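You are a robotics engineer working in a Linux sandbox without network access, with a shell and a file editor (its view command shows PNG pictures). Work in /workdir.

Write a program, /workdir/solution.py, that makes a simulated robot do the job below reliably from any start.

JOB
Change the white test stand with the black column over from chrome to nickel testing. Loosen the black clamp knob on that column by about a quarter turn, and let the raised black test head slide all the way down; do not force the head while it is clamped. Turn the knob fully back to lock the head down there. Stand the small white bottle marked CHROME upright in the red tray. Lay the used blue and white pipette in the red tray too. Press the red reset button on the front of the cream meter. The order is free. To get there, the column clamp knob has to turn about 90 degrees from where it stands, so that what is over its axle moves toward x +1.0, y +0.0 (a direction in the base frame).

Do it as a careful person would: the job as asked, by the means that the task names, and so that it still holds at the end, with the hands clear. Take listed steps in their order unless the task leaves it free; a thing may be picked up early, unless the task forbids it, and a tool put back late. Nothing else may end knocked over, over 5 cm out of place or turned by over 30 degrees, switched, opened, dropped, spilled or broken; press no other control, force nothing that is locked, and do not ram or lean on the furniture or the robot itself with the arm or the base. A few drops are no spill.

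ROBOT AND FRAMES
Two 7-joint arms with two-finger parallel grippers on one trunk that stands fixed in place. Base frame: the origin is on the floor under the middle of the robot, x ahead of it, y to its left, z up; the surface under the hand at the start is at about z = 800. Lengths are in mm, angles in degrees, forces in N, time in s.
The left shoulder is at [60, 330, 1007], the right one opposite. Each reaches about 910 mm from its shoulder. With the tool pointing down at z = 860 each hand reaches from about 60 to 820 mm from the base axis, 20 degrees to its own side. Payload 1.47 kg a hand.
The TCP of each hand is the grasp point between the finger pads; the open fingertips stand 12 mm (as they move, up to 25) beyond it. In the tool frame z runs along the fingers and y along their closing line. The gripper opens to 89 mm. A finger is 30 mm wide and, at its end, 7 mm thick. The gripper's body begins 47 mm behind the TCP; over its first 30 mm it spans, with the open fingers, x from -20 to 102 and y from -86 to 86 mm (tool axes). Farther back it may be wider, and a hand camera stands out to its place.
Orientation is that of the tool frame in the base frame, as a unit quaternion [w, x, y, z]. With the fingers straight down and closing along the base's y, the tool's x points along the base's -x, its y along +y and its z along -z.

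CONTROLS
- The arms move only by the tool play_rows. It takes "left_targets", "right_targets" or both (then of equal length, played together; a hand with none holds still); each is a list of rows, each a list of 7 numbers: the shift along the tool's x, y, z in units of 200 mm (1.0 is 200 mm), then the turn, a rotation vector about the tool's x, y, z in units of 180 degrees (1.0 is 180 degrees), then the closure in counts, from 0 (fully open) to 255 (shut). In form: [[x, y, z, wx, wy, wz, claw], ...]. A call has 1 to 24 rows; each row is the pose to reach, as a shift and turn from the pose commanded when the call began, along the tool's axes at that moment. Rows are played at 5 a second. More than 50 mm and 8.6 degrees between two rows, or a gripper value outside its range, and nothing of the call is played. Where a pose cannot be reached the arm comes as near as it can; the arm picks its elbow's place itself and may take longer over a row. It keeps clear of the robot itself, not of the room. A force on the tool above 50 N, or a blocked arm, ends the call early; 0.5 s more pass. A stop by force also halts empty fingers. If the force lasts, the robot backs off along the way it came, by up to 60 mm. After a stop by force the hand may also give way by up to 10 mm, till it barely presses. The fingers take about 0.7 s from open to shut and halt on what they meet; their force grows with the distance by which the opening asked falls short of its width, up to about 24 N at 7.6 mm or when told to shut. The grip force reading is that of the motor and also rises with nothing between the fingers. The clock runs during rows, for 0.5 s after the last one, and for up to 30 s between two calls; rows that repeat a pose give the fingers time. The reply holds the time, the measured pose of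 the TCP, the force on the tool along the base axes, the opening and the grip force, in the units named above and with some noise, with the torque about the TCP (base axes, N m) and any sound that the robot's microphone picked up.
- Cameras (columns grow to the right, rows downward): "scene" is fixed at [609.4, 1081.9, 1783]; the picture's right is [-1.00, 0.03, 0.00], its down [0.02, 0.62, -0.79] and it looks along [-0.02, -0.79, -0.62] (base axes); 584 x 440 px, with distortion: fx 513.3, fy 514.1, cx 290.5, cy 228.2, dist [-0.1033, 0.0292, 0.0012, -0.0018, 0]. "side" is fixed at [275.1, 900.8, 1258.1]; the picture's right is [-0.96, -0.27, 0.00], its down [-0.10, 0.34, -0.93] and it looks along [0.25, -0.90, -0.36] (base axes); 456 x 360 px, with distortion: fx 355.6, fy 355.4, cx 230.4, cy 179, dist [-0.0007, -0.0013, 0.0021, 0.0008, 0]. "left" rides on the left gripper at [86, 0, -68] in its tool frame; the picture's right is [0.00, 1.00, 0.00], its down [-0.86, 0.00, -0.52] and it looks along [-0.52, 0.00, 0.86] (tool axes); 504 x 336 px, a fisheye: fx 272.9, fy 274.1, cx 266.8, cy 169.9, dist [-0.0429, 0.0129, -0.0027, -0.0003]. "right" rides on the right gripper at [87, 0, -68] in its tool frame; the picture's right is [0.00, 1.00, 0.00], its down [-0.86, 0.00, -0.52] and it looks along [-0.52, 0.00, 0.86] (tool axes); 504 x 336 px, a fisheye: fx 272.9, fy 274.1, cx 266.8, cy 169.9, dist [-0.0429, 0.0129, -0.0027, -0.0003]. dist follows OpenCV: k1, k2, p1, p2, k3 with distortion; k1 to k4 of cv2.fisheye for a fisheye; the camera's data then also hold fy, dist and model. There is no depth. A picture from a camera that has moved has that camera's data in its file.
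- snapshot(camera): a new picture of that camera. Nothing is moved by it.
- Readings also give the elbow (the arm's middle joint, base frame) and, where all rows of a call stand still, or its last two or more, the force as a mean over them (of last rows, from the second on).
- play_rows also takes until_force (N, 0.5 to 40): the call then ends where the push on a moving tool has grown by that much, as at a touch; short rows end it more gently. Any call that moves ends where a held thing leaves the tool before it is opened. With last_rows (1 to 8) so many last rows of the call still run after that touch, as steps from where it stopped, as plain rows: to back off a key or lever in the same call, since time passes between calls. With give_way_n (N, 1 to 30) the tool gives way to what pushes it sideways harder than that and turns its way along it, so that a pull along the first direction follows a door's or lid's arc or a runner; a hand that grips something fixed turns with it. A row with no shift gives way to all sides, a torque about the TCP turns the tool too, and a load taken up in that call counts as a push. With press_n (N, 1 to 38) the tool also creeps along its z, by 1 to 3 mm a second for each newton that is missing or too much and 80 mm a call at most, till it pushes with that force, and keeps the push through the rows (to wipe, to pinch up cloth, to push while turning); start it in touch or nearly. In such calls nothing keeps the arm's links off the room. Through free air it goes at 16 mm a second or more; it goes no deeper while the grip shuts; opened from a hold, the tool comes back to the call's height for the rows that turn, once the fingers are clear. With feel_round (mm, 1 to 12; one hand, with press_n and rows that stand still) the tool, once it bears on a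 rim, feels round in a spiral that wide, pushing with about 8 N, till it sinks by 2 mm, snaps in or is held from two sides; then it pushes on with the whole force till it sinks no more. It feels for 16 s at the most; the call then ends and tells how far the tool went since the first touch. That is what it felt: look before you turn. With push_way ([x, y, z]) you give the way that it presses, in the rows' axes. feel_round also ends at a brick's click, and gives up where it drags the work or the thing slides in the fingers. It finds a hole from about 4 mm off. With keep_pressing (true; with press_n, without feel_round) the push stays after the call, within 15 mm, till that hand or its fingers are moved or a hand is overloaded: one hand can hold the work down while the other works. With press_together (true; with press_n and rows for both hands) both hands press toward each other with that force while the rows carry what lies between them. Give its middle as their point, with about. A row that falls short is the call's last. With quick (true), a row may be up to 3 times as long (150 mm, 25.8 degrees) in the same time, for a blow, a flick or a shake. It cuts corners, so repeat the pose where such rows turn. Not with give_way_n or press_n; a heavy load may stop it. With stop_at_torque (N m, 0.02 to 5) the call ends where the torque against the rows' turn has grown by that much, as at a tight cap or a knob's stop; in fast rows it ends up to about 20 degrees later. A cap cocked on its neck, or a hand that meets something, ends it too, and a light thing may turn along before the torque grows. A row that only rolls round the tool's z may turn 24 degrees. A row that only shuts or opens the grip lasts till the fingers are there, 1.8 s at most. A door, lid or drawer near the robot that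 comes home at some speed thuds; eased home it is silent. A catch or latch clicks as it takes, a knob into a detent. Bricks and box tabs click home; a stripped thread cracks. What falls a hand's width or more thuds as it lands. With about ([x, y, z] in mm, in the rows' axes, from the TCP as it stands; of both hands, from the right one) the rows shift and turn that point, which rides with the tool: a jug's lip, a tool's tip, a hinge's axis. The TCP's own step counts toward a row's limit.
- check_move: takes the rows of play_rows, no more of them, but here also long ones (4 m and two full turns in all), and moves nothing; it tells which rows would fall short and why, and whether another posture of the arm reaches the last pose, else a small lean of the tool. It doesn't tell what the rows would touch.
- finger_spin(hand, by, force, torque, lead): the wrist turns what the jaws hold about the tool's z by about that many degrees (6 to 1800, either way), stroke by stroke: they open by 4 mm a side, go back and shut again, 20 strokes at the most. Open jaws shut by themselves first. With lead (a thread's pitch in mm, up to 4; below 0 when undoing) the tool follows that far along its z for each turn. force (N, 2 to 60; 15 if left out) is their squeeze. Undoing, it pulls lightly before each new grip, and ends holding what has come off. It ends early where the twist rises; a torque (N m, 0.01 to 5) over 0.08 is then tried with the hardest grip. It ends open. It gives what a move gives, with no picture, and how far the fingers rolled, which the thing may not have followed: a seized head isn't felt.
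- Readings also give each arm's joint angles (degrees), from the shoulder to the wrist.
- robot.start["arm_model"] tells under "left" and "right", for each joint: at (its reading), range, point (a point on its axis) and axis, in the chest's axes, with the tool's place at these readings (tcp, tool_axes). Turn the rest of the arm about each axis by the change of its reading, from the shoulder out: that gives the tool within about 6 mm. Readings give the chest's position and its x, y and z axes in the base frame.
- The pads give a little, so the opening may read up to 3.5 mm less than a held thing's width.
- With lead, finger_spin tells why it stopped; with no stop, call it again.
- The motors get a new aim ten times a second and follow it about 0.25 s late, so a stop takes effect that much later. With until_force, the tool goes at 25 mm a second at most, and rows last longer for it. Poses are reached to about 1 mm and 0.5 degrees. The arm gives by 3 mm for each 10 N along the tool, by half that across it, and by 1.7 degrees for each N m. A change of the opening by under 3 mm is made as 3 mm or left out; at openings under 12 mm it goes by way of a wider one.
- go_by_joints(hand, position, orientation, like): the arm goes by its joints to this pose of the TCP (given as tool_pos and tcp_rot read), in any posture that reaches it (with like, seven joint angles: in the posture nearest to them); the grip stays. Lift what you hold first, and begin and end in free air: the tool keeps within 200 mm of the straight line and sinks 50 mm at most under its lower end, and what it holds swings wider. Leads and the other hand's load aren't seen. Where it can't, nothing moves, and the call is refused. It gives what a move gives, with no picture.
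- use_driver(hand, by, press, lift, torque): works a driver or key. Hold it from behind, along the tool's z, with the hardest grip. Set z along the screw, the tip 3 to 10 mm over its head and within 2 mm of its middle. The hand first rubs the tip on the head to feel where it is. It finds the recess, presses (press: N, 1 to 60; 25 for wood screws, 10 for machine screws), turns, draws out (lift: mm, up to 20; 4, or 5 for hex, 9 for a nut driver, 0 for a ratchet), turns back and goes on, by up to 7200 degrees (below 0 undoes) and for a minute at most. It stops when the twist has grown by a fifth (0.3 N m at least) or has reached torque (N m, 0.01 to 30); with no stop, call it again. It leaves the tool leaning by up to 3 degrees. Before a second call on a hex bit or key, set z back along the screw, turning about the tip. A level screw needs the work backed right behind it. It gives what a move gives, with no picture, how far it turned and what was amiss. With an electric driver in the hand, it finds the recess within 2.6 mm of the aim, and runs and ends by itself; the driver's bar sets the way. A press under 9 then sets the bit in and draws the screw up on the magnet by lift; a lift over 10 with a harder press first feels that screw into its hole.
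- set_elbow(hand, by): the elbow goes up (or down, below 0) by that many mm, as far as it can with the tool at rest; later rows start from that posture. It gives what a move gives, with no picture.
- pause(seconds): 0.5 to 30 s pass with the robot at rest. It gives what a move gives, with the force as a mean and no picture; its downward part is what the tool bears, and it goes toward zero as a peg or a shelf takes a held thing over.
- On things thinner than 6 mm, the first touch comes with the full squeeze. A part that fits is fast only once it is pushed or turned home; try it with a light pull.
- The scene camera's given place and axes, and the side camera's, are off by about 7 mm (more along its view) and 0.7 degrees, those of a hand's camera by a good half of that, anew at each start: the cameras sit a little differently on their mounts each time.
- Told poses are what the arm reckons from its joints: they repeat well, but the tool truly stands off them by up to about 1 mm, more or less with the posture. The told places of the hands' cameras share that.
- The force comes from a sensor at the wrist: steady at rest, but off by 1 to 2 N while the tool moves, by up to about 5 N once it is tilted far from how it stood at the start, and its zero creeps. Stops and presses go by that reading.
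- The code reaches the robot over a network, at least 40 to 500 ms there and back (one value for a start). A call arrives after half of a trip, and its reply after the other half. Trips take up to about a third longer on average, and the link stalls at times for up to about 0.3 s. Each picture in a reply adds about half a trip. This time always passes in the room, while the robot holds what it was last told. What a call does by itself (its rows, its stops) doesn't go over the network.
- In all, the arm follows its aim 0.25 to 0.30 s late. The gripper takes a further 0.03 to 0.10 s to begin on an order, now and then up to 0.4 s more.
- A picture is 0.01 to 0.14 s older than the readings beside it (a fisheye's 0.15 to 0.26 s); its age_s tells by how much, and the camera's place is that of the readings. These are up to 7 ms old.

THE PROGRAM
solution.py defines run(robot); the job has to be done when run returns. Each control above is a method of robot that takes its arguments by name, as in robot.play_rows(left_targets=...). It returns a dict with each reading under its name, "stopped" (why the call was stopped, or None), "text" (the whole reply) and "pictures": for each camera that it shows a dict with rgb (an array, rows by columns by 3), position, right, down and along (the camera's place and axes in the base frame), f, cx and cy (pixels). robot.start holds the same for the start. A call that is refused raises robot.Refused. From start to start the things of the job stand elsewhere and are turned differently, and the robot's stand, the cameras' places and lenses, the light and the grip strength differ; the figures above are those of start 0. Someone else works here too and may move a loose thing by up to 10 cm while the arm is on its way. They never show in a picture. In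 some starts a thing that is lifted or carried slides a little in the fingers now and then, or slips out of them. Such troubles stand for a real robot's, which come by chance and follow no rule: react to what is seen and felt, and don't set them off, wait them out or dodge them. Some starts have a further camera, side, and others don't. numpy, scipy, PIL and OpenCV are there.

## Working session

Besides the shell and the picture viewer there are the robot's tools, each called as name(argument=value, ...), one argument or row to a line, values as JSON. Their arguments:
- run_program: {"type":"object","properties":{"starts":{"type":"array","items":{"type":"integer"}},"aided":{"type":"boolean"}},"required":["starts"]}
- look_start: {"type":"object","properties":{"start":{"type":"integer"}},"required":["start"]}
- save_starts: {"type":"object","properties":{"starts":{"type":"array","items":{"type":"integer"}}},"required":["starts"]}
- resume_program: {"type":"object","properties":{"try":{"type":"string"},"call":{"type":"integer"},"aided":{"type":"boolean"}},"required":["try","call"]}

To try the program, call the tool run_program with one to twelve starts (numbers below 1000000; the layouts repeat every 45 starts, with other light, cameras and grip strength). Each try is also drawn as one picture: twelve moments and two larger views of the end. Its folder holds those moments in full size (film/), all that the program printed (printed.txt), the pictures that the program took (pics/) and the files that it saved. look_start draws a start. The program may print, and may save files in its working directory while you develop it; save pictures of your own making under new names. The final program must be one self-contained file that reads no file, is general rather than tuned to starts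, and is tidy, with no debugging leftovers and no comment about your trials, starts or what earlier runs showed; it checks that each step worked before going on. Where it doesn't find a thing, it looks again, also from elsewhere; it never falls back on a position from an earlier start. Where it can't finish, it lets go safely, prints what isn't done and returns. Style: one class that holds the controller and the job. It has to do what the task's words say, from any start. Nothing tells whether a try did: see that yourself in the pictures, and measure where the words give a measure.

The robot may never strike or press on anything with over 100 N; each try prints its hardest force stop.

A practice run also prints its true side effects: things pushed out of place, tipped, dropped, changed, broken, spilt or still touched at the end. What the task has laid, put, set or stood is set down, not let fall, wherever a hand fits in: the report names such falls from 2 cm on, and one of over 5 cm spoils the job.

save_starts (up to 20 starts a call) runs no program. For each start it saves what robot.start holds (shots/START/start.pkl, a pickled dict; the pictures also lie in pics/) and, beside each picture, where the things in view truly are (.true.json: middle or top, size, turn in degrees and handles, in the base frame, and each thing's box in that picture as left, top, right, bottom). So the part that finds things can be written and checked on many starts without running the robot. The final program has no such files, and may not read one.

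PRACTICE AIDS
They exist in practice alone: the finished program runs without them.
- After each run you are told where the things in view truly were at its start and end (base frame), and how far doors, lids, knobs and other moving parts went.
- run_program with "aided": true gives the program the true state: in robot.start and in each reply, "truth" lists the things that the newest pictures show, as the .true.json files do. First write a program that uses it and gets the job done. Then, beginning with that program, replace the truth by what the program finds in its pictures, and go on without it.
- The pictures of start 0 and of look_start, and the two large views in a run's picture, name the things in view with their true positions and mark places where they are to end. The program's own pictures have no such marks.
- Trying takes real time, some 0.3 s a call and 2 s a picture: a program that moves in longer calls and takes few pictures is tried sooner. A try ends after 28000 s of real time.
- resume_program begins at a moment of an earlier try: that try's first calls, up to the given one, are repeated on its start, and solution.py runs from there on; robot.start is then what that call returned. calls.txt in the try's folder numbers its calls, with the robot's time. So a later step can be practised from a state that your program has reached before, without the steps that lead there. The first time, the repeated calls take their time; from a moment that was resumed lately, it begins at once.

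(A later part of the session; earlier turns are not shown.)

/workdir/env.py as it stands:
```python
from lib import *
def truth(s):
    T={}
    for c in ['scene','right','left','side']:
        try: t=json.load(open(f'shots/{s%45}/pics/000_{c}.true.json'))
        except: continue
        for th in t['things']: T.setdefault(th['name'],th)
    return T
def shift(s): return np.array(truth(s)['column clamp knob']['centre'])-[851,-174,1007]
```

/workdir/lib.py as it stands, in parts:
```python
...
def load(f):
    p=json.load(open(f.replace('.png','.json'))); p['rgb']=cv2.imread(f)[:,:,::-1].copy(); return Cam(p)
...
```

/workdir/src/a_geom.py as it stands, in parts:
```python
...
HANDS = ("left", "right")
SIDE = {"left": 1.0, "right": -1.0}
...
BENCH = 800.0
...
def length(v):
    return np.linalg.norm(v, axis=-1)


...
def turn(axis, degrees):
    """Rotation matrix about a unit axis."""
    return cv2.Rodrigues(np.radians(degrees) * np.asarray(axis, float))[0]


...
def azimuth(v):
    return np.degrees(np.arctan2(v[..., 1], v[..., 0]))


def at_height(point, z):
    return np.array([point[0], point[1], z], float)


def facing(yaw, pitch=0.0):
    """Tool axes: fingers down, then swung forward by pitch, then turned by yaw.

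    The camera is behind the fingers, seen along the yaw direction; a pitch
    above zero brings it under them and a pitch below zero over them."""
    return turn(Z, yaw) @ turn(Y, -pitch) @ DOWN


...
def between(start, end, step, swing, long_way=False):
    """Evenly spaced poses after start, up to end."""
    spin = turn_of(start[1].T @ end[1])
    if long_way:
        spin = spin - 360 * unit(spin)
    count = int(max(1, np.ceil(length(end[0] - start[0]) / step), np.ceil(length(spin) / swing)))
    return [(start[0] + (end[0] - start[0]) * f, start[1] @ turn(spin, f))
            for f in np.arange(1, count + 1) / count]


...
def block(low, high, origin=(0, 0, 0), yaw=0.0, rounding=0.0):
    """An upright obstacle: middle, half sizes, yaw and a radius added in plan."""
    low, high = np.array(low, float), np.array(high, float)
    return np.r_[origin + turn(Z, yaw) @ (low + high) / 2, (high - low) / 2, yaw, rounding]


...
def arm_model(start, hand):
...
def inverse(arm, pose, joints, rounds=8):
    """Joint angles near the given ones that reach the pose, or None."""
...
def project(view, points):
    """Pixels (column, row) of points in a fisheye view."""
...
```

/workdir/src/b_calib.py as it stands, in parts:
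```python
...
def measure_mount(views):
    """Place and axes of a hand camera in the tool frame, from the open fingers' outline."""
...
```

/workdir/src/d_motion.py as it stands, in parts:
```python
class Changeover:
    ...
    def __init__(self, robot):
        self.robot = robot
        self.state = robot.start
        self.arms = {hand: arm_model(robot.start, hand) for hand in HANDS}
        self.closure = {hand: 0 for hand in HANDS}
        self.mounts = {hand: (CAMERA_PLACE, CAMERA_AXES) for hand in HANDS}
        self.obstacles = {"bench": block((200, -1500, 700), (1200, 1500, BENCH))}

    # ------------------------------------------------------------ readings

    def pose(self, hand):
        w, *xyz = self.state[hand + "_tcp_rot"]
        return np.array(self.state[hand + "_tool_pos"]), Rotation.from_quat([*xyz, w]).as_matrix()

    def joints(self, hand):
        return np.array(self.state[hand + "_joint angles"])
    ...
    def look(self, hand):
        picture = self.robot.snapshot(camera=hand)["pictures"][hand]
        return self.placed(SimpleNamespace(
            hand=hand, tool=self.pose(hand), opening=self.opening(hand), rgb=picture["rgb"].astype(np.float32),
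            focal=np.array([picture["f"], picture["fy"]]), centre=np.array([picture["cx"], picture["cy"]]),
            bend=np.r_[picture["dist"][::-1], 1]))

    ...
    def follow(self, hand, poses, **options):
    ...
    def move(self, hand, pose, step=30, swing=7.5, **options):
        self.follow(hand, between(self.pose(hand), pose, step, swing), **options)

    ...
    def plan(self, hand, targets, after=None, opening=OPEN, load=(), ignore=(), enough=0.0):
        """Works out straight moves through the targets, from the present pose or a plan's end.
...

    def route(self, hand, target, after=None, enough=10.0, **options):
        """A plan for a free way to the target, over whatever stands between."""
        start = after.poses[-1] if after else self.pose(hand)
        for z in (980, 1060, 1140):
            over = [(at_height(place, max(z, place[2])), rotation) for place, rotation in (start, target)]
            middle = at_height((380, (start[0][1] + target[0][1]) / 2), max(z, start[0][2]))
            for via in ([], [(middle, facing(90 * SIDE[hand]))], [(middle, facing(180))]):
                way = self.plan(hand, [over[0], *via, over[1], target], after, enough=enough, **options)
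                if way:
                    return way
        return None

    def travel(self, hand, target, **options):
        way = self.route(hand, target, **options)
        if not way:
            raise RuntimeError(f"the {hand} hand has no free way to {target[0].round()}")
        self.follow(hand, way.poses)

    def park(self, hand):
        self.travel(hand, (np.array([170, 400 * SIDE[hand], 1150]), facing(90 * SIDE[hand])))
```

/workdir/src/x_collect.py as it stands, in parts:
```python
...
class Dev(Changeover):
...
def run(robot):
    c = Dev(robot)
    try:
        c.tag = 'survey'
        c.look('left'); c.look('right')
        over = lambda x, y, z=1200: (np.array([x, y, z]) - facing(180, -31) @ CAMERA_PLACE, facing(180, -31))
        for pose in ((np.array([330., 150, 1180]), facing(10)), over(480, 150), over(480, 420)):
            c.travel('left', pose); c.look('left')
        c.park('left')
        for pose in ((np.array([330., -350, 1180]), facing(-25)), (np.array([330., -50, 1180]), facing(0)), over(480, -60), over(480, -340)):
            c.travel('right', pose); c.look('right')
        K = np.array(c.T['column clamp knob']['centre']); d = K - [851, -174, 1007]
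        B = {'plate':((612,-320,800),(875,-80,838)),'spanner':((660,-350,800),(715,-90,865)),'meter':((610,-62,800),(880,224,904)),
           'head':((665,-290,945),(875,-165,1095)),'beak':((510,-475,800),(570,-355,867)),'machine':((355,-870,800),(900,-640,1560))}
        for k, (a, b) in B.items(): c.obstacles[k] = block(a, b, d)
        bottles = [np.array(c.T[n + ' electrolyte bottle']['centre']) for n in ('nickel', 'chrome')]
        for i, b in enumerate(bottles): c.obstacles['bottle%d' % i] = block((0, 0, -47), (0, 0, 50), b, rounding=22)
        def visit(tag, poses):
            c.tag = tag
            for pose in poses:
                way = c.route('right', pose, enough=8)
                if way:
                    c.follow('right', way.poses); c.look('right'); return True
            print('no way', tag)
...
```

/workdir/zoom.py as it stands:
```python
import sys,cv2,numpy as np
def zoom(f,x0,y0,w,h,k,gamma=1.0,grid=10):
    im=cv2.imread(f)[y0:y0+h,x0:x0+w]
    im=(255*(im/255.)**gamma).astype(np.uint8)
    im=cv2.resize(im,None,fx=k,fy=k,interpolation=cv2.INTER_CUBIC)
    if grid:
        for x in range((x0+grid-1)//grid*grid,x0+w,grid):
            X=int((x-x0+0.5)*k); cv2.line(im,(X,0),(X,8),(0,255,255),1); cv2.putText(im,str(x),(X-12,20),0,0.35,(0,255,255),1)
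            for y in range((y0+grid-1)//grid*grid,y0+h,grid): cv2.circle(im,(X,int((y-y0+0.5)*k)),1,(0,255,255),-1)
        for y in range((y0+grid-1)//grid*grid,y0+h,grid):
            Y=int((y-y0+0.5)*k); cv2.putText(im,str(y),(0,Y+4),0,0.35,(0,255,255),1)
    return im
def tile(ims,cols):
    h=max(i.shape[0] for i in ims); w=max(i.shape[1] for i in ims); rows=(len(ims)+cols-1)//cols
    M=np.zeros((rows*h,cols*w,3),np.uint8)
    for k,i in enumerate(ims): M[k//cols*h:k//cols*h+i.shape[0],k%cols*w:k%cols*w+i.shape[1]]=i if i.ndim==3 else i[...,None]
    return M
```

```bash
cd /workdir/src && python3 - <<'E'
s=open('d_motion.py').read()
s=s.replace('''        self.obstacles = {"bench": block((200, -1500, 700), (1200, 1500, BENCH))}
''','''        self.obstacles = {
            "bench": block((200, -1500, 700), (1200, 1500, BENCH)),
            "trunk": block((-120, -450, 0), (160, 450, 745)),
            "mast": block((-40, -20, 745), (0, 20, 1800), rounding=35),
            "unseen things": block((230, -1500, BENCH), (1200, 1500, 1000)),
            "unseen right end": block((250, -1500, BENCH), (1200, -520, 1800)),
            **{hand + " shoulder": block((0, 0, -270), (0, 0, 70), arm.points[1], rounding=75)
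               for hand, arm in self.arms.items()}}
''')
s+='''    def draw_in(self, hand):
        """Brings a hand before its shoulder without winding the wrist."""
        place, rotation = self.pose(hand)
        target, shoulder = np.array([270, 250 * SIDE[hand], 1180]), self.arms[hand].points[1]
        self.move(hand, (target, turn(Z, azimuth(target - shoulder) - azimuth(place - shoulder)) @ rotation))

'''
open('d_motion.py','w').write(s)
s=open('x_collect.py').read()
s=s.replace("        c.look('left'); c.look('right')\n","        c.look('left'); c.look('right'); c.draw_in('left'); c.draw_in('right'); c.park('right')\n")
s=s.replace("        for k, (a, b) in B.items()","        del c.obstacles['unseen things'], c.obstacles['unseen right end']\n        for k, (a, b) in B.items()")
open('x_collect.py','w').write(s)
E
cd /workdir && cat src/a_geom.py src/b_calib.py src/d_motion.py src/x_collect.py > solution.py
cat > fake.py <<'E'
"""kinematic stand-in for the robot: checks plans offline"""
import pickle, json, numpy as np, copy
from scipy.spatial.transform import Rotation
import env
class Fake:
    class Refused(Exception): pass
    def __init__(s,S,n):
        s.S=S; s.n=n; s.start=pickle.load(open(f'shots/{n%45}/start.pkl','rb')); s.st=copy.deepcopy(s.start); s.A={h:S.arm_model(s.start,h) for h in S.HANDS}; s.rows=0; s.trace=[]
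    def pose(s,h):
        w,*v=s.st[h+'_tcp_rot']; return np.array(s.st[h+'_tool_pos']),Rotation.from_quat([*v,w]).as_matrix()
    def set(s,h,p,R,q):
        s.st=dict(s.st); s.st[h+'_tool_pos']=list(p); s.st[h+'_tcp_rot']=list(Rotation.from_matrix(R).as_quat()[[3,0,1,2]]); s.st[h+'_joint angles']=list(q); s.trace.append((h,p,R,q))
    def play_rows(s,**k):
        for h in s.S.HANDS:
            if h+'_targets' not in k: continue
            rows=k[h+'_targets']; assert len(rows)<=24; p0,R0=s.pose(h); q=np.array(s.st[h+'_joint angles'])
            for r in rows:
                p,R=p0+R0@np.array(r[:3])*200,R0@Rotation.from_rotvec(np.array(r[3:6])*np.pi).as_matrix(); pp,RR=s.pose(h)
                assert np.linalg.norm(p-pp)<50 and np.degrees(Rotation.from_matrix(RR.T@R).magnitude())<8.6
                q=s.S.inverse(s.A[h],(p,R),q,40); assert q is not None,('unreachable',h,p); s.set(h,p,R,q); s.rows+=1
        return s.st
    def go_by_joints(s,hand,position,orientation,like):
        w,*v=orientation; R=Rotation.from_quat([*v,w]).as_matrix(); q=s.S.inverse(s.A[hand],(np.array(position),R),np.array(like,float),100); s.set(hand,np.array(position),R,q); return s.st
    def snapshot(s,camera): return {'pictures':s.start['pictures'],'truth':list(env.truth(s.n).values())}
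if __name__=='__main__':
    import solution as S,os,time
    S.Dev.save=lambda s:None
    for n in range(45):
        f=Fake(S,n); t=time.time()
        try: S.run(f); print(n,'ok rows',f.rows,'%.1f'%(time.time()-t))
        except Exception as e: print(n,repr(e))
E
python3 fake.py 2>&1 | grep -v '^\['
```

```text
no way label1
no way label1
no way label1
no way pip
no way button
no way button
0 RuntimeError('the right hand has no free way to [ 400. -200. 1120.]')
no way label1
no way label1
1 ok rows 373 3.5
no way label1
2 ok rows 413 1.8
no way label1
no way label1
3 ok rows 381 3.4
no way label1
no way pip
no way button
no way button
4 RuntimeError('the right hand has no free way to [ 400. -200. 1120.]')
no way label0
no way label0
5 ok rows 354 2.7
no way label1
no way label1
no way pip
no way button
no way button
6 RuntimeError('the right hand has no free way to [ 400. -200. 1120.]')
no way label0
no way label0
no way pip
no way button
no way button
7 RuntimeError('the right hand has no free way to [ 400. -200. 1120.]')
no way label1
no way pip
no way button
no way button
8 RuntimeError('the right hand has no free way to [ 400. -200. 1120.]')
no way label1
no way label1
9 ok rows 401 4.3
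no way label1
no way label1
no way label1
10 ok rows 333 4.5
no way label0
11 ok rows 414 2.7
12 ok rows 409 0.8
no way label1
no way label1
13 ok rows 386 4.2
no way label1
no way label1
14 ok rows 409 3.9
15 ok rows 365 0.5
no way label0
no way label0
no way label0
16 ok rows 356 5.0
no way label0
no way label0
17 ok rows 344 3.6
no way label1
no way label1
18 ok rows 494 4.5
no way label1
19 ok rows 394 2.4
no way label0
no way label0
no way label0
no way label1
no way label1
20 ok rows 361 6.5
no way label0
no way label0
21 ok rows 372 2.5
no way label1
22 ok rows 405 1.9
no way label0
no way label1
no way label1
23 ok rows 383 4.7
no way label1
no way label1
24 ok rows 417 3.1
no way label1
no way label1
no way pip
no way button
no way button
25 ok rows 373 3.7
26 ok rows 405 0.6
no way label1
no way label1
27 ok rows 384 2.8
no way label1
no way label1
no way label1
28 ok rows 336 5.7
no way label1
no way label1
29 ok rows 396 3.2
30 ok rows 369 0.6
31 ok rows 422 0.6
no way label1
no way button
no way button
32 ok rows 380 3.0
33 ok rows 395 0.6
no way label0
no way label1
no way label1
34 ok rows 326 8.2
no way top1
35 ok rows 363 2.4
no way label1
36 ok rows 436 2.0
no way label0
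no way label0
37 ok rows 398 2.7
38 ok rows 358 0.5
no way label1
39 ok rows 405 2.4
40 ok rows 412 0.6
no way label1
41 ok rows 414 2.3
no way label1
42 ok rows 398 2.4
43 ok rows 447 1.0
no way label1
no way pip
44 ok rows 386 1.9
```

```bash
cd /workdir/src && python3 - <<'E'
s=open('d_motion.py').read()
a=s.index('    def route('); b=s.index('    def travel(')
s=s[:a]+'''    def route(self, hand, target, after=None, enough=10.0, **options):
        """A plan for a free way to the target, over or round whatever stands between."""
        start = after.poses[-1] if after else self.pose(hand)
        middle = np.array([350, (start[0][1] + target[0][1]) / 2, 1080])
        for via in ([], [(middle, target[1])], [(middle, facing(90 * SIDE[hand]))], [(middle, facing(180))]):
            for z in (1000, 1080, 940):
                over = [(at_height(place, max(z, place[2])), rotation) for place, rotation in (start, target)]
                way = self.plan(hand, [over[0], *via, over[1], target], after, enough=enough, **options)
                if way:
                    return way
        return None

'''+s[b:]
s=s.replace('''    count = int(max(1, np.ceil(length(end[0]''','''    count = int(max(1, np.ceil(length(end[0]''')
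open('d_motion.py','w').write(s)
s=open('x_collect.py').read()
s=s.replace('''                    c.follow('right', way.poses); c.look('right'); return True''','''                    home = c.pose('right'); c.follow('right', way.poses); c.look('right'); c.follow('right', way.poses[-2::-1] + [home]); return True''')
s=s.replace("        def visit(tag","        c.travel('right', (np.array([380, -200, 1080.]), facing(-90)))\n        def visit(tag")
open('x_collect.py','w').write(s)
E
cd /workdir && cat src/a_geom.py src/b_calib.py src/d_motion.py src/x_collect.py > solution.py; python3 fake.py 2>&1 | grep -v '^\[' | tr '\n' ' ' | sed 's/no way //g'
```

```text
label1 label1 label1 0 ok rows 509 4.5 label1 label1 1 ok rows 545 3.3 label1 2 ok rows 610 2.0 label1 label1 3 ok rows 570 4.7 label1 4 ok rows 549 2.9 label0 label0 5 ok rows 492 3.9 label1 6 ok rows 573 2.3 7 ok rows 609 0.6 label1 8 ok rows 579 1.7 label1 label1 9 ok rows 548 3.8 label1 label1 label1 10 ok rows 482 3.8 11 ok rows 725 0.8 12 ok rows 638 0.7 label1 label1 13 ok rows 538 3.9 label1 label1 14 ok rows 552 4.2 15 ok rows 533 0.5 label0 label0 label0 16 ok rows 572 4.6 label0 label0 17 ok rows 464 3.1 label1 18 ok rows 679 2.4 label1 19 ok rows 585 1.6 label0 label0 label0 label1 20 ok rows 481 6.0 label0 label0 21 ok rows 554 2.9 label1 22 ok rows 606 2.3 label0 label1 label1 23 ok rows 541 5.5 label1 label1 24 ok rows 619 3.3 label1 label1 25 ok rows 581 3.1 26 ok rows 627 0.9 label1 label1 27 ok rows 525 3.0 28 AssertionError(('unreachable', 'right', array([ 544.8, -279. ,  951.9]))) label1 label1 29 ok rows 548 3.0 30 ok rows 542 0.5 31 ok rows 633 0.6 label1 32 ok rows 661 2.5 33 ok rows 610 0.6 label1 label1 34 ok rows 524 3.8 top1 35 ok rows 560 1.7 label1 36 ok rows 649 2.4 label0 label0 37 ok rows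 576 3.2 38 ok rows 558 0.5 label1 39 ok rows 659 2.3 40 ok rows 612 0.6 label1 41 ok rows 599 2.1 label1 42 ok rows 604 2.1 43 ok rows 680 1.0 44 ok rows 614 0.6 
```

run_program(
  starts=[86,80,56,52,71,75,83,89],
  aided=true,
)

```text
start 86: the program ran to its end; ended at 149 s after 64 calls; force stops 0; side effects: none; picture: runs/010_start86/film.png
truly, at the start (base frame, mm): column clamp knob middle [851.0, -74.0, 1007.0], turned to 0.0 degrees (shut 0.0, open 180.0); test head middle [770.0, -136.0, 1019.0], slid to 90.0 (shut 0.0, open 100.0); chrome electrolyte bottle middle [557.0, -448.0, 847.0], turned 140.0 degrees; reject tray top [445.0, 351.0, 804.0], turned -94.0 degrees; pipette middle [431.0, 39.0, 810.0], turned -72.0 degrees; end point knob middle [625.0, 132.0, 863.0], turned to 0.0 degrees (shut -60.0, open 60.0)
truly, at the end (base frame, mm): column clamp knob middle [851.0, -74.0, 1007.0], turned to 0.0 degrees (shut 0.0, open 180.0); test head middle [770.0, -136.0, 1019.0], slid to 90.0 (shut 0.0, open 100.0); chrome electrolyte bottle middle [557.0, -448.0, 847.0], turned 140.0 degrees; reject tray top [445.0, 351.0, 804.0], turned -94.0 degrees; pipette middle [431.0, 39.0, 810.0], turned -72.0 degrees; test cell middle [713.0, -154.0, 971.0], slid to -2.0 (shut -2.0, open 4.0); stirrer lead middle [849.0, -62.0, 879.0]; clip lever middle [709.0, -3.0, 842.0], turned to -0.0 degrees (shut 0.0, open 26.0); test stand middle [742.0, -97.0, 944.0], turned -90.0 degrees; crocodile clip middle [699.0, 5.0, 842.0], turned -158.0 degrees; spanner middle [682.0, -129.0, 856.0], turned -82.0 degrees; rubber pad middle [675.0, -138.0, 845.0], turned -90.0 degrees; balance knob middle [624.0, 67.0, 865.0], turned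 to 0.0 degrees (shut -120.0, open 120.0); clip lead middle [839.0, 29.0, 823.0]; right tilt foot middle [627.0, 57.0, 819.0], turned to -0.0 degrees (shut 0.0, open 95.0); cell lead middle [905.0, 37.0, 826.0]
truly, parts that move: column clamp knob turns from 0 (shut) to 180 (open) degrees: 0 at the start, 0 to 0 on the way, 0 at the end; test head slides from 0 (shut) to 100 (open) mm: 90 at the start, 90 to 90 on the way, 90 at the end; end point knob turns from -60 (shut) to 60 (open) degrees: 0 at the start, 0 to 0 on the way, 0 at the end; anvil slides from -30 (shut) to 35 (open) mm: -0 at the start, -0 to -0 on the way, -0 at the end; diamond indenter slides from 0 (shut) to 5 (open) mm: -0 at the start, -0 to -0 on the way, -0 at the end; handwheel turns from -1350 (shut) to 1560 (open) degrees: -0 at the start, -0 to -0 on the way, -0 at the end; balance knob turns from -120 (shut) to 120 (open) degrees: 0 at the start, 0 to 0 on the way, 0 at the end; right tilt foot turns from 0 (shut) to 95 (open) degrees: -0 at the start, -0 to -0 on the way, -0 at the end
no way label1
[ 33.8  22.2  -2.7  77.9 -50.1  46.5 -28.2]

start 80: the program ran to its end; ended at 148 s after 64 calls; force stops 0; side effects: none; picture: runs/010_start80/film.png
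truly, at the start (base frame, mm): column clamp knob middle [751.0, -74.0, 1007.0], turned to 0.0 degrees (shut 0.0, open 180.0); test head middle [670.0, -136.0, 1019.0], slid to 90.0 (shut 0.0, open 100.0); chrome electrolyte bottle middle [455.0, -478.0, 847.0], turned 121.0 degrees; reject tray top [346.0, 308.0, 804.0], turned 91.0 degrees; pipette middle [323.0, 99.0, 810.0], turned 2.0 degrees; bottle cap middle [452.0, -180.0, 888.0], turned -123.0 degrees; test cell middle [613.0, -154.0, 971.0], slid to -2.0 (shut -2.0, open 4.0); nickel electrolyte bottle middle [452.0, -180.0, 847.0], turned -123.0 degrees; end point knob middle [525.0, 132.0, 863.0], turned to 0.0 degrees (shut -60.0, open 60.0); water beaker middle [440.0, -283.0, 831.0], turned -138.0 degrees; balance knob middle [524.0, 67.0, 865.0], turned to 0.0 degrees (shut -120.0, open 120.0); reject tray middle [346.0, 308.0, 830.0], turned 91.0 degrees; pipette plunger middle [447.0, 104.0, 811.0], slid to -0.0 (shut 0.0, open 15.0); waste beaker middle [435.0, -346.0, 831.0], turned -140.0 degrees; spanner middle [582.0, -129.0, 856.0], turned -82.0 degrees; rubber pad middle [575.0, -138.0, 845.0], turned -90.0 degrees
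truly, at the end (base frame, mm): column clamp knob middle [751.0, -74.0, 1007.0], turned to 0.0 degrees (shut 0.0, open 180.0); test head middle [670.0, -136.0, 1019.0], slid to 90.0 (shut 0.0, open 100.0); chrome electrolyte bottle middle [455.0, -478.0, 847.0], turned 121.0 degrees; reject tray top [346.0, 308.0, 804.0], turned 91.0 degrees; pipette middle [323.0, 99.0, 810.0], turned 2.0 degrees; test cell middle [613.0, -154.0, 971.0], slid to -2.0 (shut -2.0, open 4.0); stirrer lead middle [749.0, -62.0, 879.0]; clip lever middle [609.0, -3.0, 842.0], turned to -0.0 degrees (shut 0.0, open 26.0); test stand middle [642.0, -97.0, 944.0], turned -90.0 degrees; crocodile clip middle [599.0, 5.0, 842.0], turned -158.0 degrees; spanner middle [582.0, -129.0, 856.0], turned -82.0 degrees; rubber pad middle [575.0, -138.0, 845.0], turned -90.0 degrees; balance knob middle [524.0, 67.0, 865.0], turned to 0.0 degrees (shut -120.0, open 120.0); clip lead middle [739.0, 29.0, 823.0]; right tilt foot middle [527.0, 57.0, 819.0], turned to -0.0 degrees (shut 0.0, open 95.0); end point knob middle [525.0, 132.0, 863.0], turned to 0.0 degrees (shut -60.0, open 60.0)
truly, parts that move: column clamp knob turns from 0 (shut) to 180 (open) degrees: 0 at the start, 0 to 0 on the way, 0 at the end; test head slides from 0 (shut) to 100 (open) mm: 90 at the start, 90 to 90 on the way, 90 at the end; test cell slides from -2 (shut) to 4 (open) mm: -2 at the start, -2 to -2 on the way, -2 at the end; end point knob turns from -60 (shut) to 60 (open) degrees: 0 at the start, 0 to 0 on the way, 0 at the end; balance knob turns from -120 (shut) to 120 (open) degrees: 0 at the start, 0 to 0 on the way, 0 at the end; pipette plunger slides from 0 (shut) to 15 (open) mm: -0 at the start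, -0 to -0 on the way, -0 at the end; stop key slides from 0 (shut) to 2 (open) mm: -0 at the start, -0 to -0 on the way, -0 at the end; anvil slides from -30 (shut) to 35 (open) mm: -0 at the start, -0 to -0 on the way, -0 at the end
no way top1
[ 49.7   5.4 -12.5  99.1 -55.2  48.6 -18.6]

start 56: the program ran to its end; ended at 184 s after 73 calls; force stops 0; side effects: none; picture: runs/010_start56/film.png
truly, at the start (base frame, mm): column clamp knob middle [751.0, -174.0, 1007.0], turned to 0.0 degrees (shut 0.0, open 180.0); test head middle [670.0, -237.0, 1019.0], slid to 90.0 (shut 0.0, open 100.0); chrome electrolyte bottle middle [308.0, -483.0, 847.0], turned -91.0 degrees; reject tray top [358.0, 161.0, 804.0], turned -92.0 degrees; pipette middle [394.0, -101.0, 810.0], turned -113.0 degrees; bottle cap middle [452.0, -280.0, 888.0], turned -123.0 degrees; end point knob middle [525.0, 31.0, 863.0], turned to 0.0 degrees (shut -60.0, open 60.0); balance knob middle [524.0, -33.0, 865.0], turned to 0.0 degrees (shut -120.0, open 120.0); reject tray middle [358.0, 161.0, 830.0], turned -92.0 degrees; test cell middle [613.0, -254.0, 971.0], slid to -2.0 (shut -2.0, open 4.0); nickel electrolyte bottle middle [452.0, -280.0, 847.0], turned -123.0 degrees; pipette plunger middle [346.0, -215.0, 811.0], slid to -0.0 (shut 0.0, open 15.0); right tilt foot middle [527.0, -43.0, 819.0], turned to -0.0 degrees (shut 0.0, open 95.0); bottle cap middle [308.0, -483.0, 888.0], turned -91.0 degrees; water beaker middle [440.0, -384.0, 831.0], turned -138.0 degrees; left tilt foot middle [534.0, 205.0, 819.0], turned to -0.0 degrees (shut 0.0, open 95.0)
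truly, at the end (base frame, mm): column clamp knob middle [751.0, -174.0, 1007.0], turned to 0.0 degrees (shut 0.0, open 180.0); test head middle [670.0, -237.0, 1019.0], slid to 90.0 (shut 0.0, open 100.0); chrome electrolyte bottle middle [308.0, -483.0, 847.0], turned -91.0 degrees; reject tray top [358.0, 161.0, 804.0], turned -92.0 degrees; pipette middle [394.0, -101.0, 810.0], turned -113.0 degrees; test cell middle [613.0, -254.0, 971.0], slid to -2.0 (shut -2.0, open 4.0); stirrer lead middle [749.0, -162.0, 879.0]; clip lever middle [609.0, -103.0, 842.0], turned to -0.0 degrees (shut 0.0, open 26.0); test stand middle [641.0, -197.0, 944.0], turned -90.0 degrees; crocodile clip middle [599.0, -96.0, 842.0], turned -158.0 degrees; spanner middle [582.0, -229.0, 856.0], turned -82.0 degrees; rubber pad middle [575.0, -238.0, 845.0], turned -90.0 degrees; balance knob middle [524.0, -33.0, 865.0], turned to 0.0 degrees (shut -120.0, open 120.0); clip lead middle [739.0, -71.0, 823.0]; right tilt foot middle [527.0, -43.0, 819.0], turned to -0.0 degrees (shut 0.0, open 95.0); cell lead middle [805.0, -64.0, 826.0]
truly, parts that move: column clamp knob turns from 0 (shut) to 180 (open) degrees: 0 at the start, 0 to 0 on the way, 0 at the end; test head slides from 0 (shut) to 100 (open) mm: 90 at the start, 90 to 90 on the way, 90 at the end; end point knob turns from -60 (shut) to 60 (open) degrees: 0 at the start, 0 to 0 on the way, 0 at the end; balance knob turns from -120 (shut) to 120 (open) degrees: 0 at the start, 0 to 0 on the way, 0 at the end; test cell slides from -2 (shut) to 4 (open) mm: -2 at the start, -2 to -2 on the way, -2 at the end; pipette plunger slides from 0 (shut) to 15 (open) mm: -0 at the start, -0 to -0 on the way, -0 at the end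; right tilt foot turns from 0 (shut) to 95 (open) degrees: -0 at the start, -0 to -0 on the way, -0 at the end; left tilt foot turns from 0 (shut) to 95 (open) degrees: -0 at the start, -0 to -0 on the way, -0 at the end
[ 24.1  -5.4   2.2 112.2 -54.7  38.7 -24.7]

start 52: the program ran to its end; ended at 184 s after 67 calls; force stops 0; side effects: none; picture: runs/010_start52/film.png
truly, at the start (base frame, mm): column clamp knob middle [851.0, -174.0, 1007.0], turned to 0.0 degrees (shut 0.0, open 180.0); test head middle [770.0, -236.0, 1019.0], slid to 90.0 (shut 0.0, open 100.0); chrome electrolyte bottle middle [498.0, -544.0, 847.0], turned 94.0 degrees; reject tray top [476.0, 391.0, 804.0], turned 10.0 degrees; pipette middle [474.0, -92.0, 810.0], turned -16.0 degrees; end point knob middle [625.0, 32.0, 863.0], turned to 0.0 degrees (shut -60.0, open 60.0); balance knob middle [624.0, -33.0, 865.0], turned to 0.0 degrees (shut -120.0, open 120.0)
truly, at the end (base frame, mm): column clamp knob middle [851.0, -174.0, 1007.0], turned to 0.0 degrees (shut 0.0, open 180.0); test head middle [770.0, -236.0, 1019.0], slid to 90.0 (shut 0.0, open 100.0); chrome electrolyte bottle middle [498.0, -544.0, 847.0], turned 94.0 degrees; reject tray top [476.0, 391.0, 804.0], turned 10.0 degrees; pipette middle [474.0, -92.0, 810.0], turned -16.0 degrees; test cell middle [713.0, -254.0, 971.0], slid to -2.0 (shut -2.0, open 4.0); stirrer lead middle [849.0, -162.0, 879.0]; clip lever middle [709.0, -103.0, 842.0], turned to -0.0 degrees (shut 0.0, open 26.0); test stand middle [742.0, -197.0, 944.0], turned -90.0 degrees; crocodile clip middle [699.0, -95.0, 842.0], turned -158.0 degrees; spanner middle [682.0, -229.0, 856.0], turned -82.0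 degrees; rubber pad middle [675.0, -238.0, 845.0], turned -90.0 degrees; balance knob middle [624.0, -33.0, 865.0], turned to 0.0 degrees (shut -120.0, open 120.0); clip lead middle [839.0, -71.0, 823.0]; right tilt foot middle [627.0, -43.0, 819.0], turned to -0.0 degrees (shut 0.0, open 95.0); cell lead middle [905.0, -63.0, 826.0]
truly, parts that move: column clamp knob turns from 0 (shut) to 180 (open) degrees: 0 at the start, 0 to 0 on the way, 0 at the end; test head slides from 0 (shut) to 100 (open) mm: 90 at the start, 90 to 90 on the way, 90 at the end; end point knob turns from -60 (shut) to 60 (open) degrees: 0 at the start, 0 to 0 on the way, 0 at the end; balance knob turns from -120 (shut) to 120 (open) degrees: 0 at the start, 0 to 0 on the way, 0 at the end; left tilt foot turns from 0 (shut) to 95 (open) degrees: -0 at the start, -0 to -0 on the way, -0 at the end; right tilt foot turns from 0 (shut) to 95 (open) degrees: -0 at the start, -0 to -0 on the way, -0 at the end; pipette plunger slides from 0 (shut) to 15 (open) mm: -0 at the start, -0 to -0 on the way, -0 at the end; stop key slides from 0 (shut) to 2 (open) mm: -0 at the start, -0 to -0 on the way, -0 at the end
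[ 24.5  12.2  -3.2  92.5 -49.9  36.2 -32. ]

start 71: the program ran to its end; ended at 179 s after 69 calls; force stops 0; side effects: none; picture: runs/010_start71/film.png
truly, at the start (base frame, mm): column clamp knob middle [851.0, -124.0, 1007.0], turned to 0.0 degrees (shut 0.0, open 180.0); test head middle [770.0, -187.0, 1019.0], slid to 90.0 (shut 0.0, open 100.0); chrome electrolyte bottle middle [544.0, -509.0, 847.0], turned -171.0 degrees; reject tray top [465.0, 240.0, 804.0], turned -90.0 degrees; pipette middle [425.0, -109.0, 810.0], turned 109.0 degrees; bottle cap middle [552.0, -230.0, 888.0], turned -123.0 degrees; nickel electrolyte bottle middle [552.0, -230.0, 847.0], turned -123.0 degrees; pipette plunger middle [385.0, 8.0, 811.0], slid to -0.0 (shut 0.0, open 15.0); test cell middle [713.0, -204.0, 971.0], slid to -2.0 (shut -2.0, open 4.0); water beaker middle [540.0, -334.0, 831.0], turned -138.0 degrees
truly, at the end (base frame, mm): column clamp knob middle [851.0, -124.0, 1007.0], turned to 0.0 degrees (shut 0.0, open 180.0); test head middle [770.0, -187.0, 1019.0], slid to 90.0 (shut 0.0, open 100.0); chrome electrolyte bottle middle [544.0, -509.0, 847.0], turned -171.0 degrees; reject tray top [465.0, 240.0, 804.0], turned -90.0 degrees; pipette middle [425.0, -109.0, 810.0], turned 109.0 degrees; test cell middle [713.0, -204.0, 971.0], slid to -2.0 (shut -2.0, open 4.0); stirrer lead middle [849.0, -112.0, 879.0]; clip lever middle [709.0, -53.0, 842.0], turned to -0.0 degrees (shut 0.0, open 26.0); test stand middle [741.0, -147.0, 944.0], turned -90.0 degrees; spanner middle [682.0, -179.0, 856.0], turned -82.0 degrees; rubber pad middle [675.0, -188.0, 845.0], turned -90.0 degrees; balance knob middle [624.0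, 17.0, 865.0], turned to 0.0 degrees (shut -120.0, open 120.0); clip lead middle [839.0, -21.0, 823.0]; right tilt foot middle [627.0, 7.0, 819.0], turned to -0.0 degrees (shut 0.0, open 95.0); cell lead middle [905.0, -14.0, 826.0]; end point knob middle [625.0, 81.0, 863.0], turned to 0.0 degrees (shut -60.0, open 60.0)
truly, parts that move: column clamp knob turns from 0 (shut) to 180 (open) degrees: 0 at the start, 0 to 0 on the way, 0 at the end; test head slides from 0 (shut) to 100 (open) mm: 90 at the start, 90 to 90 on the way, 90 at the end; pipette plunger slides from 0 (shut) to 15 (open) mm: -0 at the start, -0 to -0 on the way, -0 at the end; test cell slides from -2 (shut) to 4 (open) mm: -2 at the start, -2 to -2 on the way, -2 at the end; anvil slides from -30 (shut) to 35 (open) mm: -0 at the start, -0 to -0 on the way, -0 at the end; diamond indenter slides from 0 (shut) to 5 (open) mm: -0 at the start, -0 to -0 on the way, -0 at the end; end point knob turns from -60 (shut) to 60 (open) degrees: 0 at the start, 0 to 0 on the way, 0 at the end; balance knob turns from -120 (shut) to 120 (open) degrees: 0 at the start, 0 to 0 on the way, 0 at the end
[ 31.3  16.7  -5.3  86.1 -49.8  40.9 -29.4]

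start 75: the program ran to its end; ended at 154 s after 67 calls; force stops 0; side effects: none; picture: runs/010_start75/film.png
truly, at the start (base frame, mm): column clamp knob middle [801.0, -74.0, 1007.0], turned to 0.0 degrees (shut 0.0, open 180.0); test head middle [720.0, -137.0, 1019.0], slid to 90.0 (shut 0.0, open 100.0); chrome electrolyte bottle middle [363.0, -320.0, 847.0], turned 144.0 degrees; reject tray top [440.0, 460.0, 804.0], turned -9.0 degrees; pipette middle [334.0, 16.0, 810.0], turned -77.0 degrees; test cell middle [663.0, -154.0, 971.0], slid to -2.0 (shut -2.0, open 4.0); end point knob middle [575.0, 131.0, 863.0], turned to 0.0 degrees (shut -60.0, open 60.0); balance knob middle [574.0, 67.0, 865.0], turned to 0.0 degrees (shut -120.0, open 120.0); bottle cap middle [363.0, -320.0, 888.0], turned 144.0 degrees; pipette plunger middle [362.0, -105.0, 811.0], slid to -0.0 (shut 0.0, open 15.0); nickel electrolyte bottle middle [502.0, -180.0, 847.0], turned -123.0 degrees; right tilt foot middle [577.0, 57.0, 819.0], turned to -0.0 degrees (shut 0.0, open 95.0); spanner middle [632.0, -129.0, 856.0], turned -82.0 degrees
truly, at the end (base frame, mm): column clamp knob middle [801.0, -74.0, 1007.0], turned to 0.0 degrees (shut 0.0, open 180.0); test head middle [720.0, -137.0, 1019.0], slid to 90.0 (shut 0.0, open 100.0); chrome electrolyte bottle middle [363.0, -320.0, 847.0], turned 144.0 degrees; reject tray top [440.0, 460.0, 804.0], turned -9.0 degrees; pipette middle [334.0, 16.0, 810.0], turned -77.0 degrees; test cell middle [663.0, -154.0, 971.0], slid to -2.0 (shut -2.0, open 4.0); stirrer lead middle [799.0, -62.0, 879.0]; clip lever middle [659.0, -3.0, 842.0], turned to -0.0 degrees (shut 0.0, open 26.0);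 test stand middle [691.0, -97.0, 944.0], turned -90.0 degrees; crocodile clip middle [649.0, 4.0, 842.0], turned -158.0 degrees; spanner middle [632.0, -129.0, 856.0], turned -82.0 degrees; rubber pad middle [625.0, -138.0, 845.0], turned -90.0 degrees; balance knob middle [574.0, 67.0, 865.0], turned to 0.0 degrees (shut -120.0, open 120.0); clip lead middle [789.0, 29.0, 823.0]; right tilt foot middle [577.0, 57.0, 819.0], turned to -0.0 degrees (shut 0.0, open 95.0); cell lead middle [855.0, 36.0, 826.0]
truly, parts that move: column clamp knob turns from 0 (shut) to 180 (open) degrees: 0 at the start, 0 to 0 on the way, 0 at the end; test head slides from 0 (shut) to 100 (open) mm: 90 at the start, 90 to 90 on the way, 90 at the end; test cell slides from -2 (shut) to 4 (open) mm: -2 at the start, -2 to -2 on the way, -2 at the end; end point knob turns from -60 (shut) to 60 (open) degrees: 0 at the start, 0 to 0 on the way, 0 at the end; balance knob turns from -120 (shut) to 120 (open) degrees: 0 at the start, 0 to 0 on the way, 0 at the end; pipette plunger slides from 0 (shut) to 15 (open) mm: -0 at the start, -0 to -0 on the way, -0 at the end; right tilt foot turns from 0 (shut) to 95 (open) degrees: -0 at the start, -0 to -0 on the way, -0 at the end; anvil slides from -30 (shut) to 35 (open) mm: -0 at the start, -0 to -0 on the way, -0 at the end
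[ 37.7  13.1  -3.8  89.8 -53.5  46.8 -23. ]

start 83: the program ran to its end; ended at 168 s after 67 calls; force stops 0; side effects: none; picture: runs/010_start83/film.png
truly, at the start (base frame, mm): column clamp knob middle [801.0, -124.0, 1007.0], turned to 0.0 degrees (shut 0.0, open 180.0); test head middle [720.0, -186.0, 1019.0], slid to 90.0 (shut 0.0, open 100.0); chrome electrolyte bottle middle [468.0, -62.0, 847.0], turned -150.0 degrees; reject tray top [415.0, 304.0, 804.0], turned 87.0 degrees; pipette middle [371.0, -74.0, 810.0], turned -83.0 degrees; bottle cap middle [468.0, -62.0, 888.0], turned -150.0 degrees; bottle cap middle [502.0, -230.0, 888.0], turned -123.0 degrees; pipette plunger middle [387.0, -198.0, 811.0], slid to -0.0 (shut 0.0, open 15.0); test cell middle [663.0, -204.0, 971.0], slid to -2.0 (shut -2.0, open 4.0); nickel electrolyte bottle middle [502.0, -230.0, 847.0], turned -123.0 degrees; stop key middle [587.0, 150.0, 879.0], slid to -0.0 (shut 0.0, open 2.0); end point knob middle [575.0, 82.0, 863.0], turned to 0.0 degrees (shut -60.0, open 60.0); reject tray middle [415.0, 304.0, 830.0], turned 87.0 degrees; balance knob middle [574.0, 17.0, 865.0], turned to 0.0 degrees (shut -120.0, open 120.0); water beaker middle [490.0, -333.0, 831.0], turned -138.0 degrees; spanner middle [632.0, -179.0, 856.0], turned -82.0 degrees
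truly, at the end (base frame, mm): column clamp knob middle [801.0, -124.0, 1007.0], turned to 0.0 degrees (shut 0.0, open 180.0); test head middle [720.0, -186.0, 1019.0], slid to 90.0 (shut 0.0, open 100.0); chrome electrolyte bottle middle [468.0, -62.0, 847.0], turned -150.0 degrees; reject tray top [415.0, 304.0, 804.0], turned 87.0 degrees; pipette middle [371.0, -74.0, 810.0], turned -83.0 degrees; test cell middle [663.0, -204.0, 971.0], slid to -2.0 (shut -2.0, open 4.0); stirrer lead middle [799.0, -112.0, 879.0]; clip lever middle [659.0, -53.0, 842.0], turned to -0.0 degrees (shut 0.0, open 26.0); test stand middle [692.0, -147.0, 944.0], turned -90.0 degrees; crocodile clip middle [649.0, -45.0, 842.0], turned -158.0 degrees; spanner middle [632.0, -179.0, 856.0], turned -82.0 degrees; rubber pad middle [625.0, -188.0, 845.0], turned -90.0 degrees; balance knob middle [574.0, 17.0, 865.0], turned to 0.0 degrees (shut -120.0, open 120.0); clip lead middle [789.0, -21.0, 823.0]; right tilt foot middle [577.0, 7.0, 819.0], turned to -0.0 degrees (shut 0.0, open 95.0); bottle cap middle [468.0, -62.0, 888.0], turned -150.0 degrees
truly, parts that move: column clamp knob turns from 0 (shut) to 180 (open) degrees: 0 at the start, 0 to 0 on the way, 0 at the end; test head slides from 0 (shut) to 100 (open) mm: 90 at the start, 90 to 90 on the way, 90 at the end; pipette plunger slides from 0 (shut) to 15 (open) mm: -0 at the start, -0 to -0 on the way, -0 at the end; test cell slides from -2 (shut) to 4 (open) mm: -2 at the start, -2 to -2 on the way, -2 at the end; stop key slides from 0 (shut) to 2 (open) mm: -0 at the start, -0 to -0 on the way, -0 at the end; end point knob turns from -60 (shut) to 60 (open) degrees: 0 at the start, 0 to 0 on the way, 0 at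 the end; balance knob turns from -120 (shut) to 120 (open) degrees: 0 at the start, 0 to 0 on the way, 0 at the end; anvil slides from -30 (shut) to 35 (open) mm: -0 at the start, -0 to -0 on the way, -0 at the end
[ 35.9   7.8  -7.1  97.1 -53.1  41.6 -25. ]

start 89: the program ran to its end; ended at 157 s after 69 calls; force stops 0; side effects: none; picture: runs/010_start89/film.png
truly, at the start (base frame, mm): column clamp knob middle [851.0, -174.0, 1007.0], turned to 0.0 degrees (shut 0.0, open 180.0); test head middle [770.0, -237.0, 1019.0], slid to 90.0 (shut 0.0, open 100.0); chrome electrolyte bottle middle [386.0, -214.0, 847.0], turned 30.0 degrees; reject tray top [534.0, 421.0, 804.0], turned 1.0 degrees; pipette middle [442.0, -13.0, 810.0], turned -98.0 degrees; bottle cap middle [386.0, -214.0, 888.0], turned 30.0 degrees; pipette plunger middle [424.0, -135.0, 811.0], slid to -0.0 (shut 0.0, open 15.0); balance knob middle [624.0, -33.0, 865.0], turned to 0.0 degrees (shut -120.0, open 120.0); nickel electrolyte bottle middle [552.0, -280.0, 847.0], turned -123.0 degrees; test cell middle [713.0, -254.0, 971.0], slid to -2.0 (shut -2.0, open 4.0); end point knob middle [625.0, 31.0, 863.0], turned to 0.0 degrees (shut -60.0, open 60.0); right tilt foot middle [627.0, -43.0, 819.0], turned to -0.0 degrees (shut 0.0, open 95.0)
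truly, at the end (base frame, mm): column clamp knob middle [851.0, -174.0, 1007.0], turned to 0.0 degrees (shut 0.0, open 180.0); test head middle [770.0, -237.0, 1019.0], slid to 90.0 (shut 0.0, open 100.0); chrome electrolyte bottle middle [386.0, -214.0, 847.0], turned 30.0 degrees; reject tray top [534.0, 421.0, 804.0], turned 1.0 degrees; pipette middle [442.0, -13.0, 810.0], turned -98.0 degrees; test cell middle [713.0, -254.0, 971.0], slid to -2.0 (shut -2.0, open 4.0); stirrer lead middle [849.0, -162.0, 879.0]; clip lever middle [709.0, -103.0, 842.0], turned to -0.0 degrees (shut 0.0, open 26.0); test stand middle [741.0, -197.0, 944.0], turned -90.0 degrees; crocodile clip middle [699.0, -96.0, 842.0], turned -158.0 degrees; spanner middle [682.0, -229.0, 856.0], turned -82.0 degrees; rubber pad middle [675.0, -238.0, 845.0], turned -90.0 degrees; balance knob middle [624.0, -33.0, 865.0], turned to 0.0 degrees (shut -120.0, open 120.0); clip lead middle [839.0, -71.0, 823.0]; right tilt foot middle [627.0, -43.0, 819.0], turned to -0.0 degrees (shut 0.0, open 95.0); cell lead middle [905.0, -64.0, 826.0]
truly, parts that move: column clamp knob turns from 0 (shut) to 180 (open) degrees: 0 at the start, 0 to 0 on the way, 0 at the end; test head slides from 0 (shut) to 100 (open) mm: 90 at the start, 90 to 90 on the way, 90 at the end; pipette plunger slides from 0 (shut) to 15 (open) mm: -0 at the start, -0 to -0 on the way, -0 at the end; balance knob turns from -120 (shut) to 120 (open) degrees: 0 at the start, 0 to 0 on the way, 0 at the end; test cell slides from -2 (shut) to 4 (open) mm: -2 at the start, -2 to -2 on the way, -2 at the end; end point knob turns from -60 (shut) to 60 (open) degrees: 0 at the start, 0 to 0 on the way, 0 at the end; right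 tilt foot turns from 0 (shut) to 95 (open) degrees: -0 at the start, -0 to -0 on the way, -0 at the end; left tilt foot turns from 0 (shut) to 95 (open) degrees: -0 at the start, -0 to -0 on the way, -0 at the end
[ 25.1  12.2  -3.9  92.5 -49.3  36.1 -32.2]
```

```bash
cd /workdir && cat > dv.py <<'E'
import pickle,glob,time,sys
for f in sorted(glob.glob('src/[a-c]*.py')): exec(compile(open(f).read(),f,'exec'))
from zoom import tile
import env
np.set_printoptions(precision=1,suppress=True,linewidth=160)
def load(run,calib=True):
    V=[SimpleNamespace(**d) for d in pickle.load(open(f'runs/{run}/views.pkl','rb'))]
    for v in V: v.rgb=v.rgb.astype(np.float32)
    if calib:
        for h in HANDS:
            o,a=measure_mount([v for v in V if v.hand==h and v.tag=='survey'])
            for v in V:
                if v.hand==h: v.place=v.tool[0]+v.tool[1]@o; v.axes=v.tool[1]@a; v.mount=(o,a)
    return V
def bgr(v,k=1,gamma=1): 
    im=(255*(np.clip(v.rgb[:,:,::-1],0,255)/255)**gamma).astype(np.uint8)
    return cv2.resize(im,None,fx=k,fy=k,interpolation=cv2.INTER_CUBIC)
def dots(im,v,P,k=1,col=(0,0,255),r=1):
    for u in project(v,np.reshape(P,(-1,3))): cv2.circle(im,tuple(np.round((u+.5)*k-.5).astype(int).tolist()),r,col,-1) if r else im.__setitem__((int(np.clip(round((u[1]+.5)*k-.5),0,im.shape[0]-1)),int(np.clip(round((u[0]+.5)*k-.5),0,im.shape[1]-1))),col)
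    return im
def room(run): return env.shift(int(run.split('start')[1]))
RUNS=[r[5:] for r in sorted(glob.glob('runs/010_*'))]
E
python3 -c "
from dv import *
V=load('010_start80',False); print([v.tag for v in V])
cv2.imwrite('v/a.png',tile([bgr(v) for v in V[:9]],3))
V=load('010_start75',False); print([v.tag for v in V])
cv2.imwrite('v/b.png',tile([bgr(v) for v in V[9:]],4))
"
```

```text
['survey', 'survey', 'survey', 'survey', 'survey', 'survey', 'survey', 'survey', 'survey', 'top0', 'label0', 'label0', 'label0', 'label1', 'label1', 'label1', 'pip', 'button', 'button', 'knob', 'knob', 'knob', 'knob']
['survey', 'survey', 'survey', 'survey', 'survey', 'survey', 'survey', 'survey', 'survey', 'top0', 'top1', 'label0', 'label0', 'label0', 'label1', 'label1', 'label1', 'pip', 'button', 'button', 'knob', 'knob', 'knob', 'knob']
```

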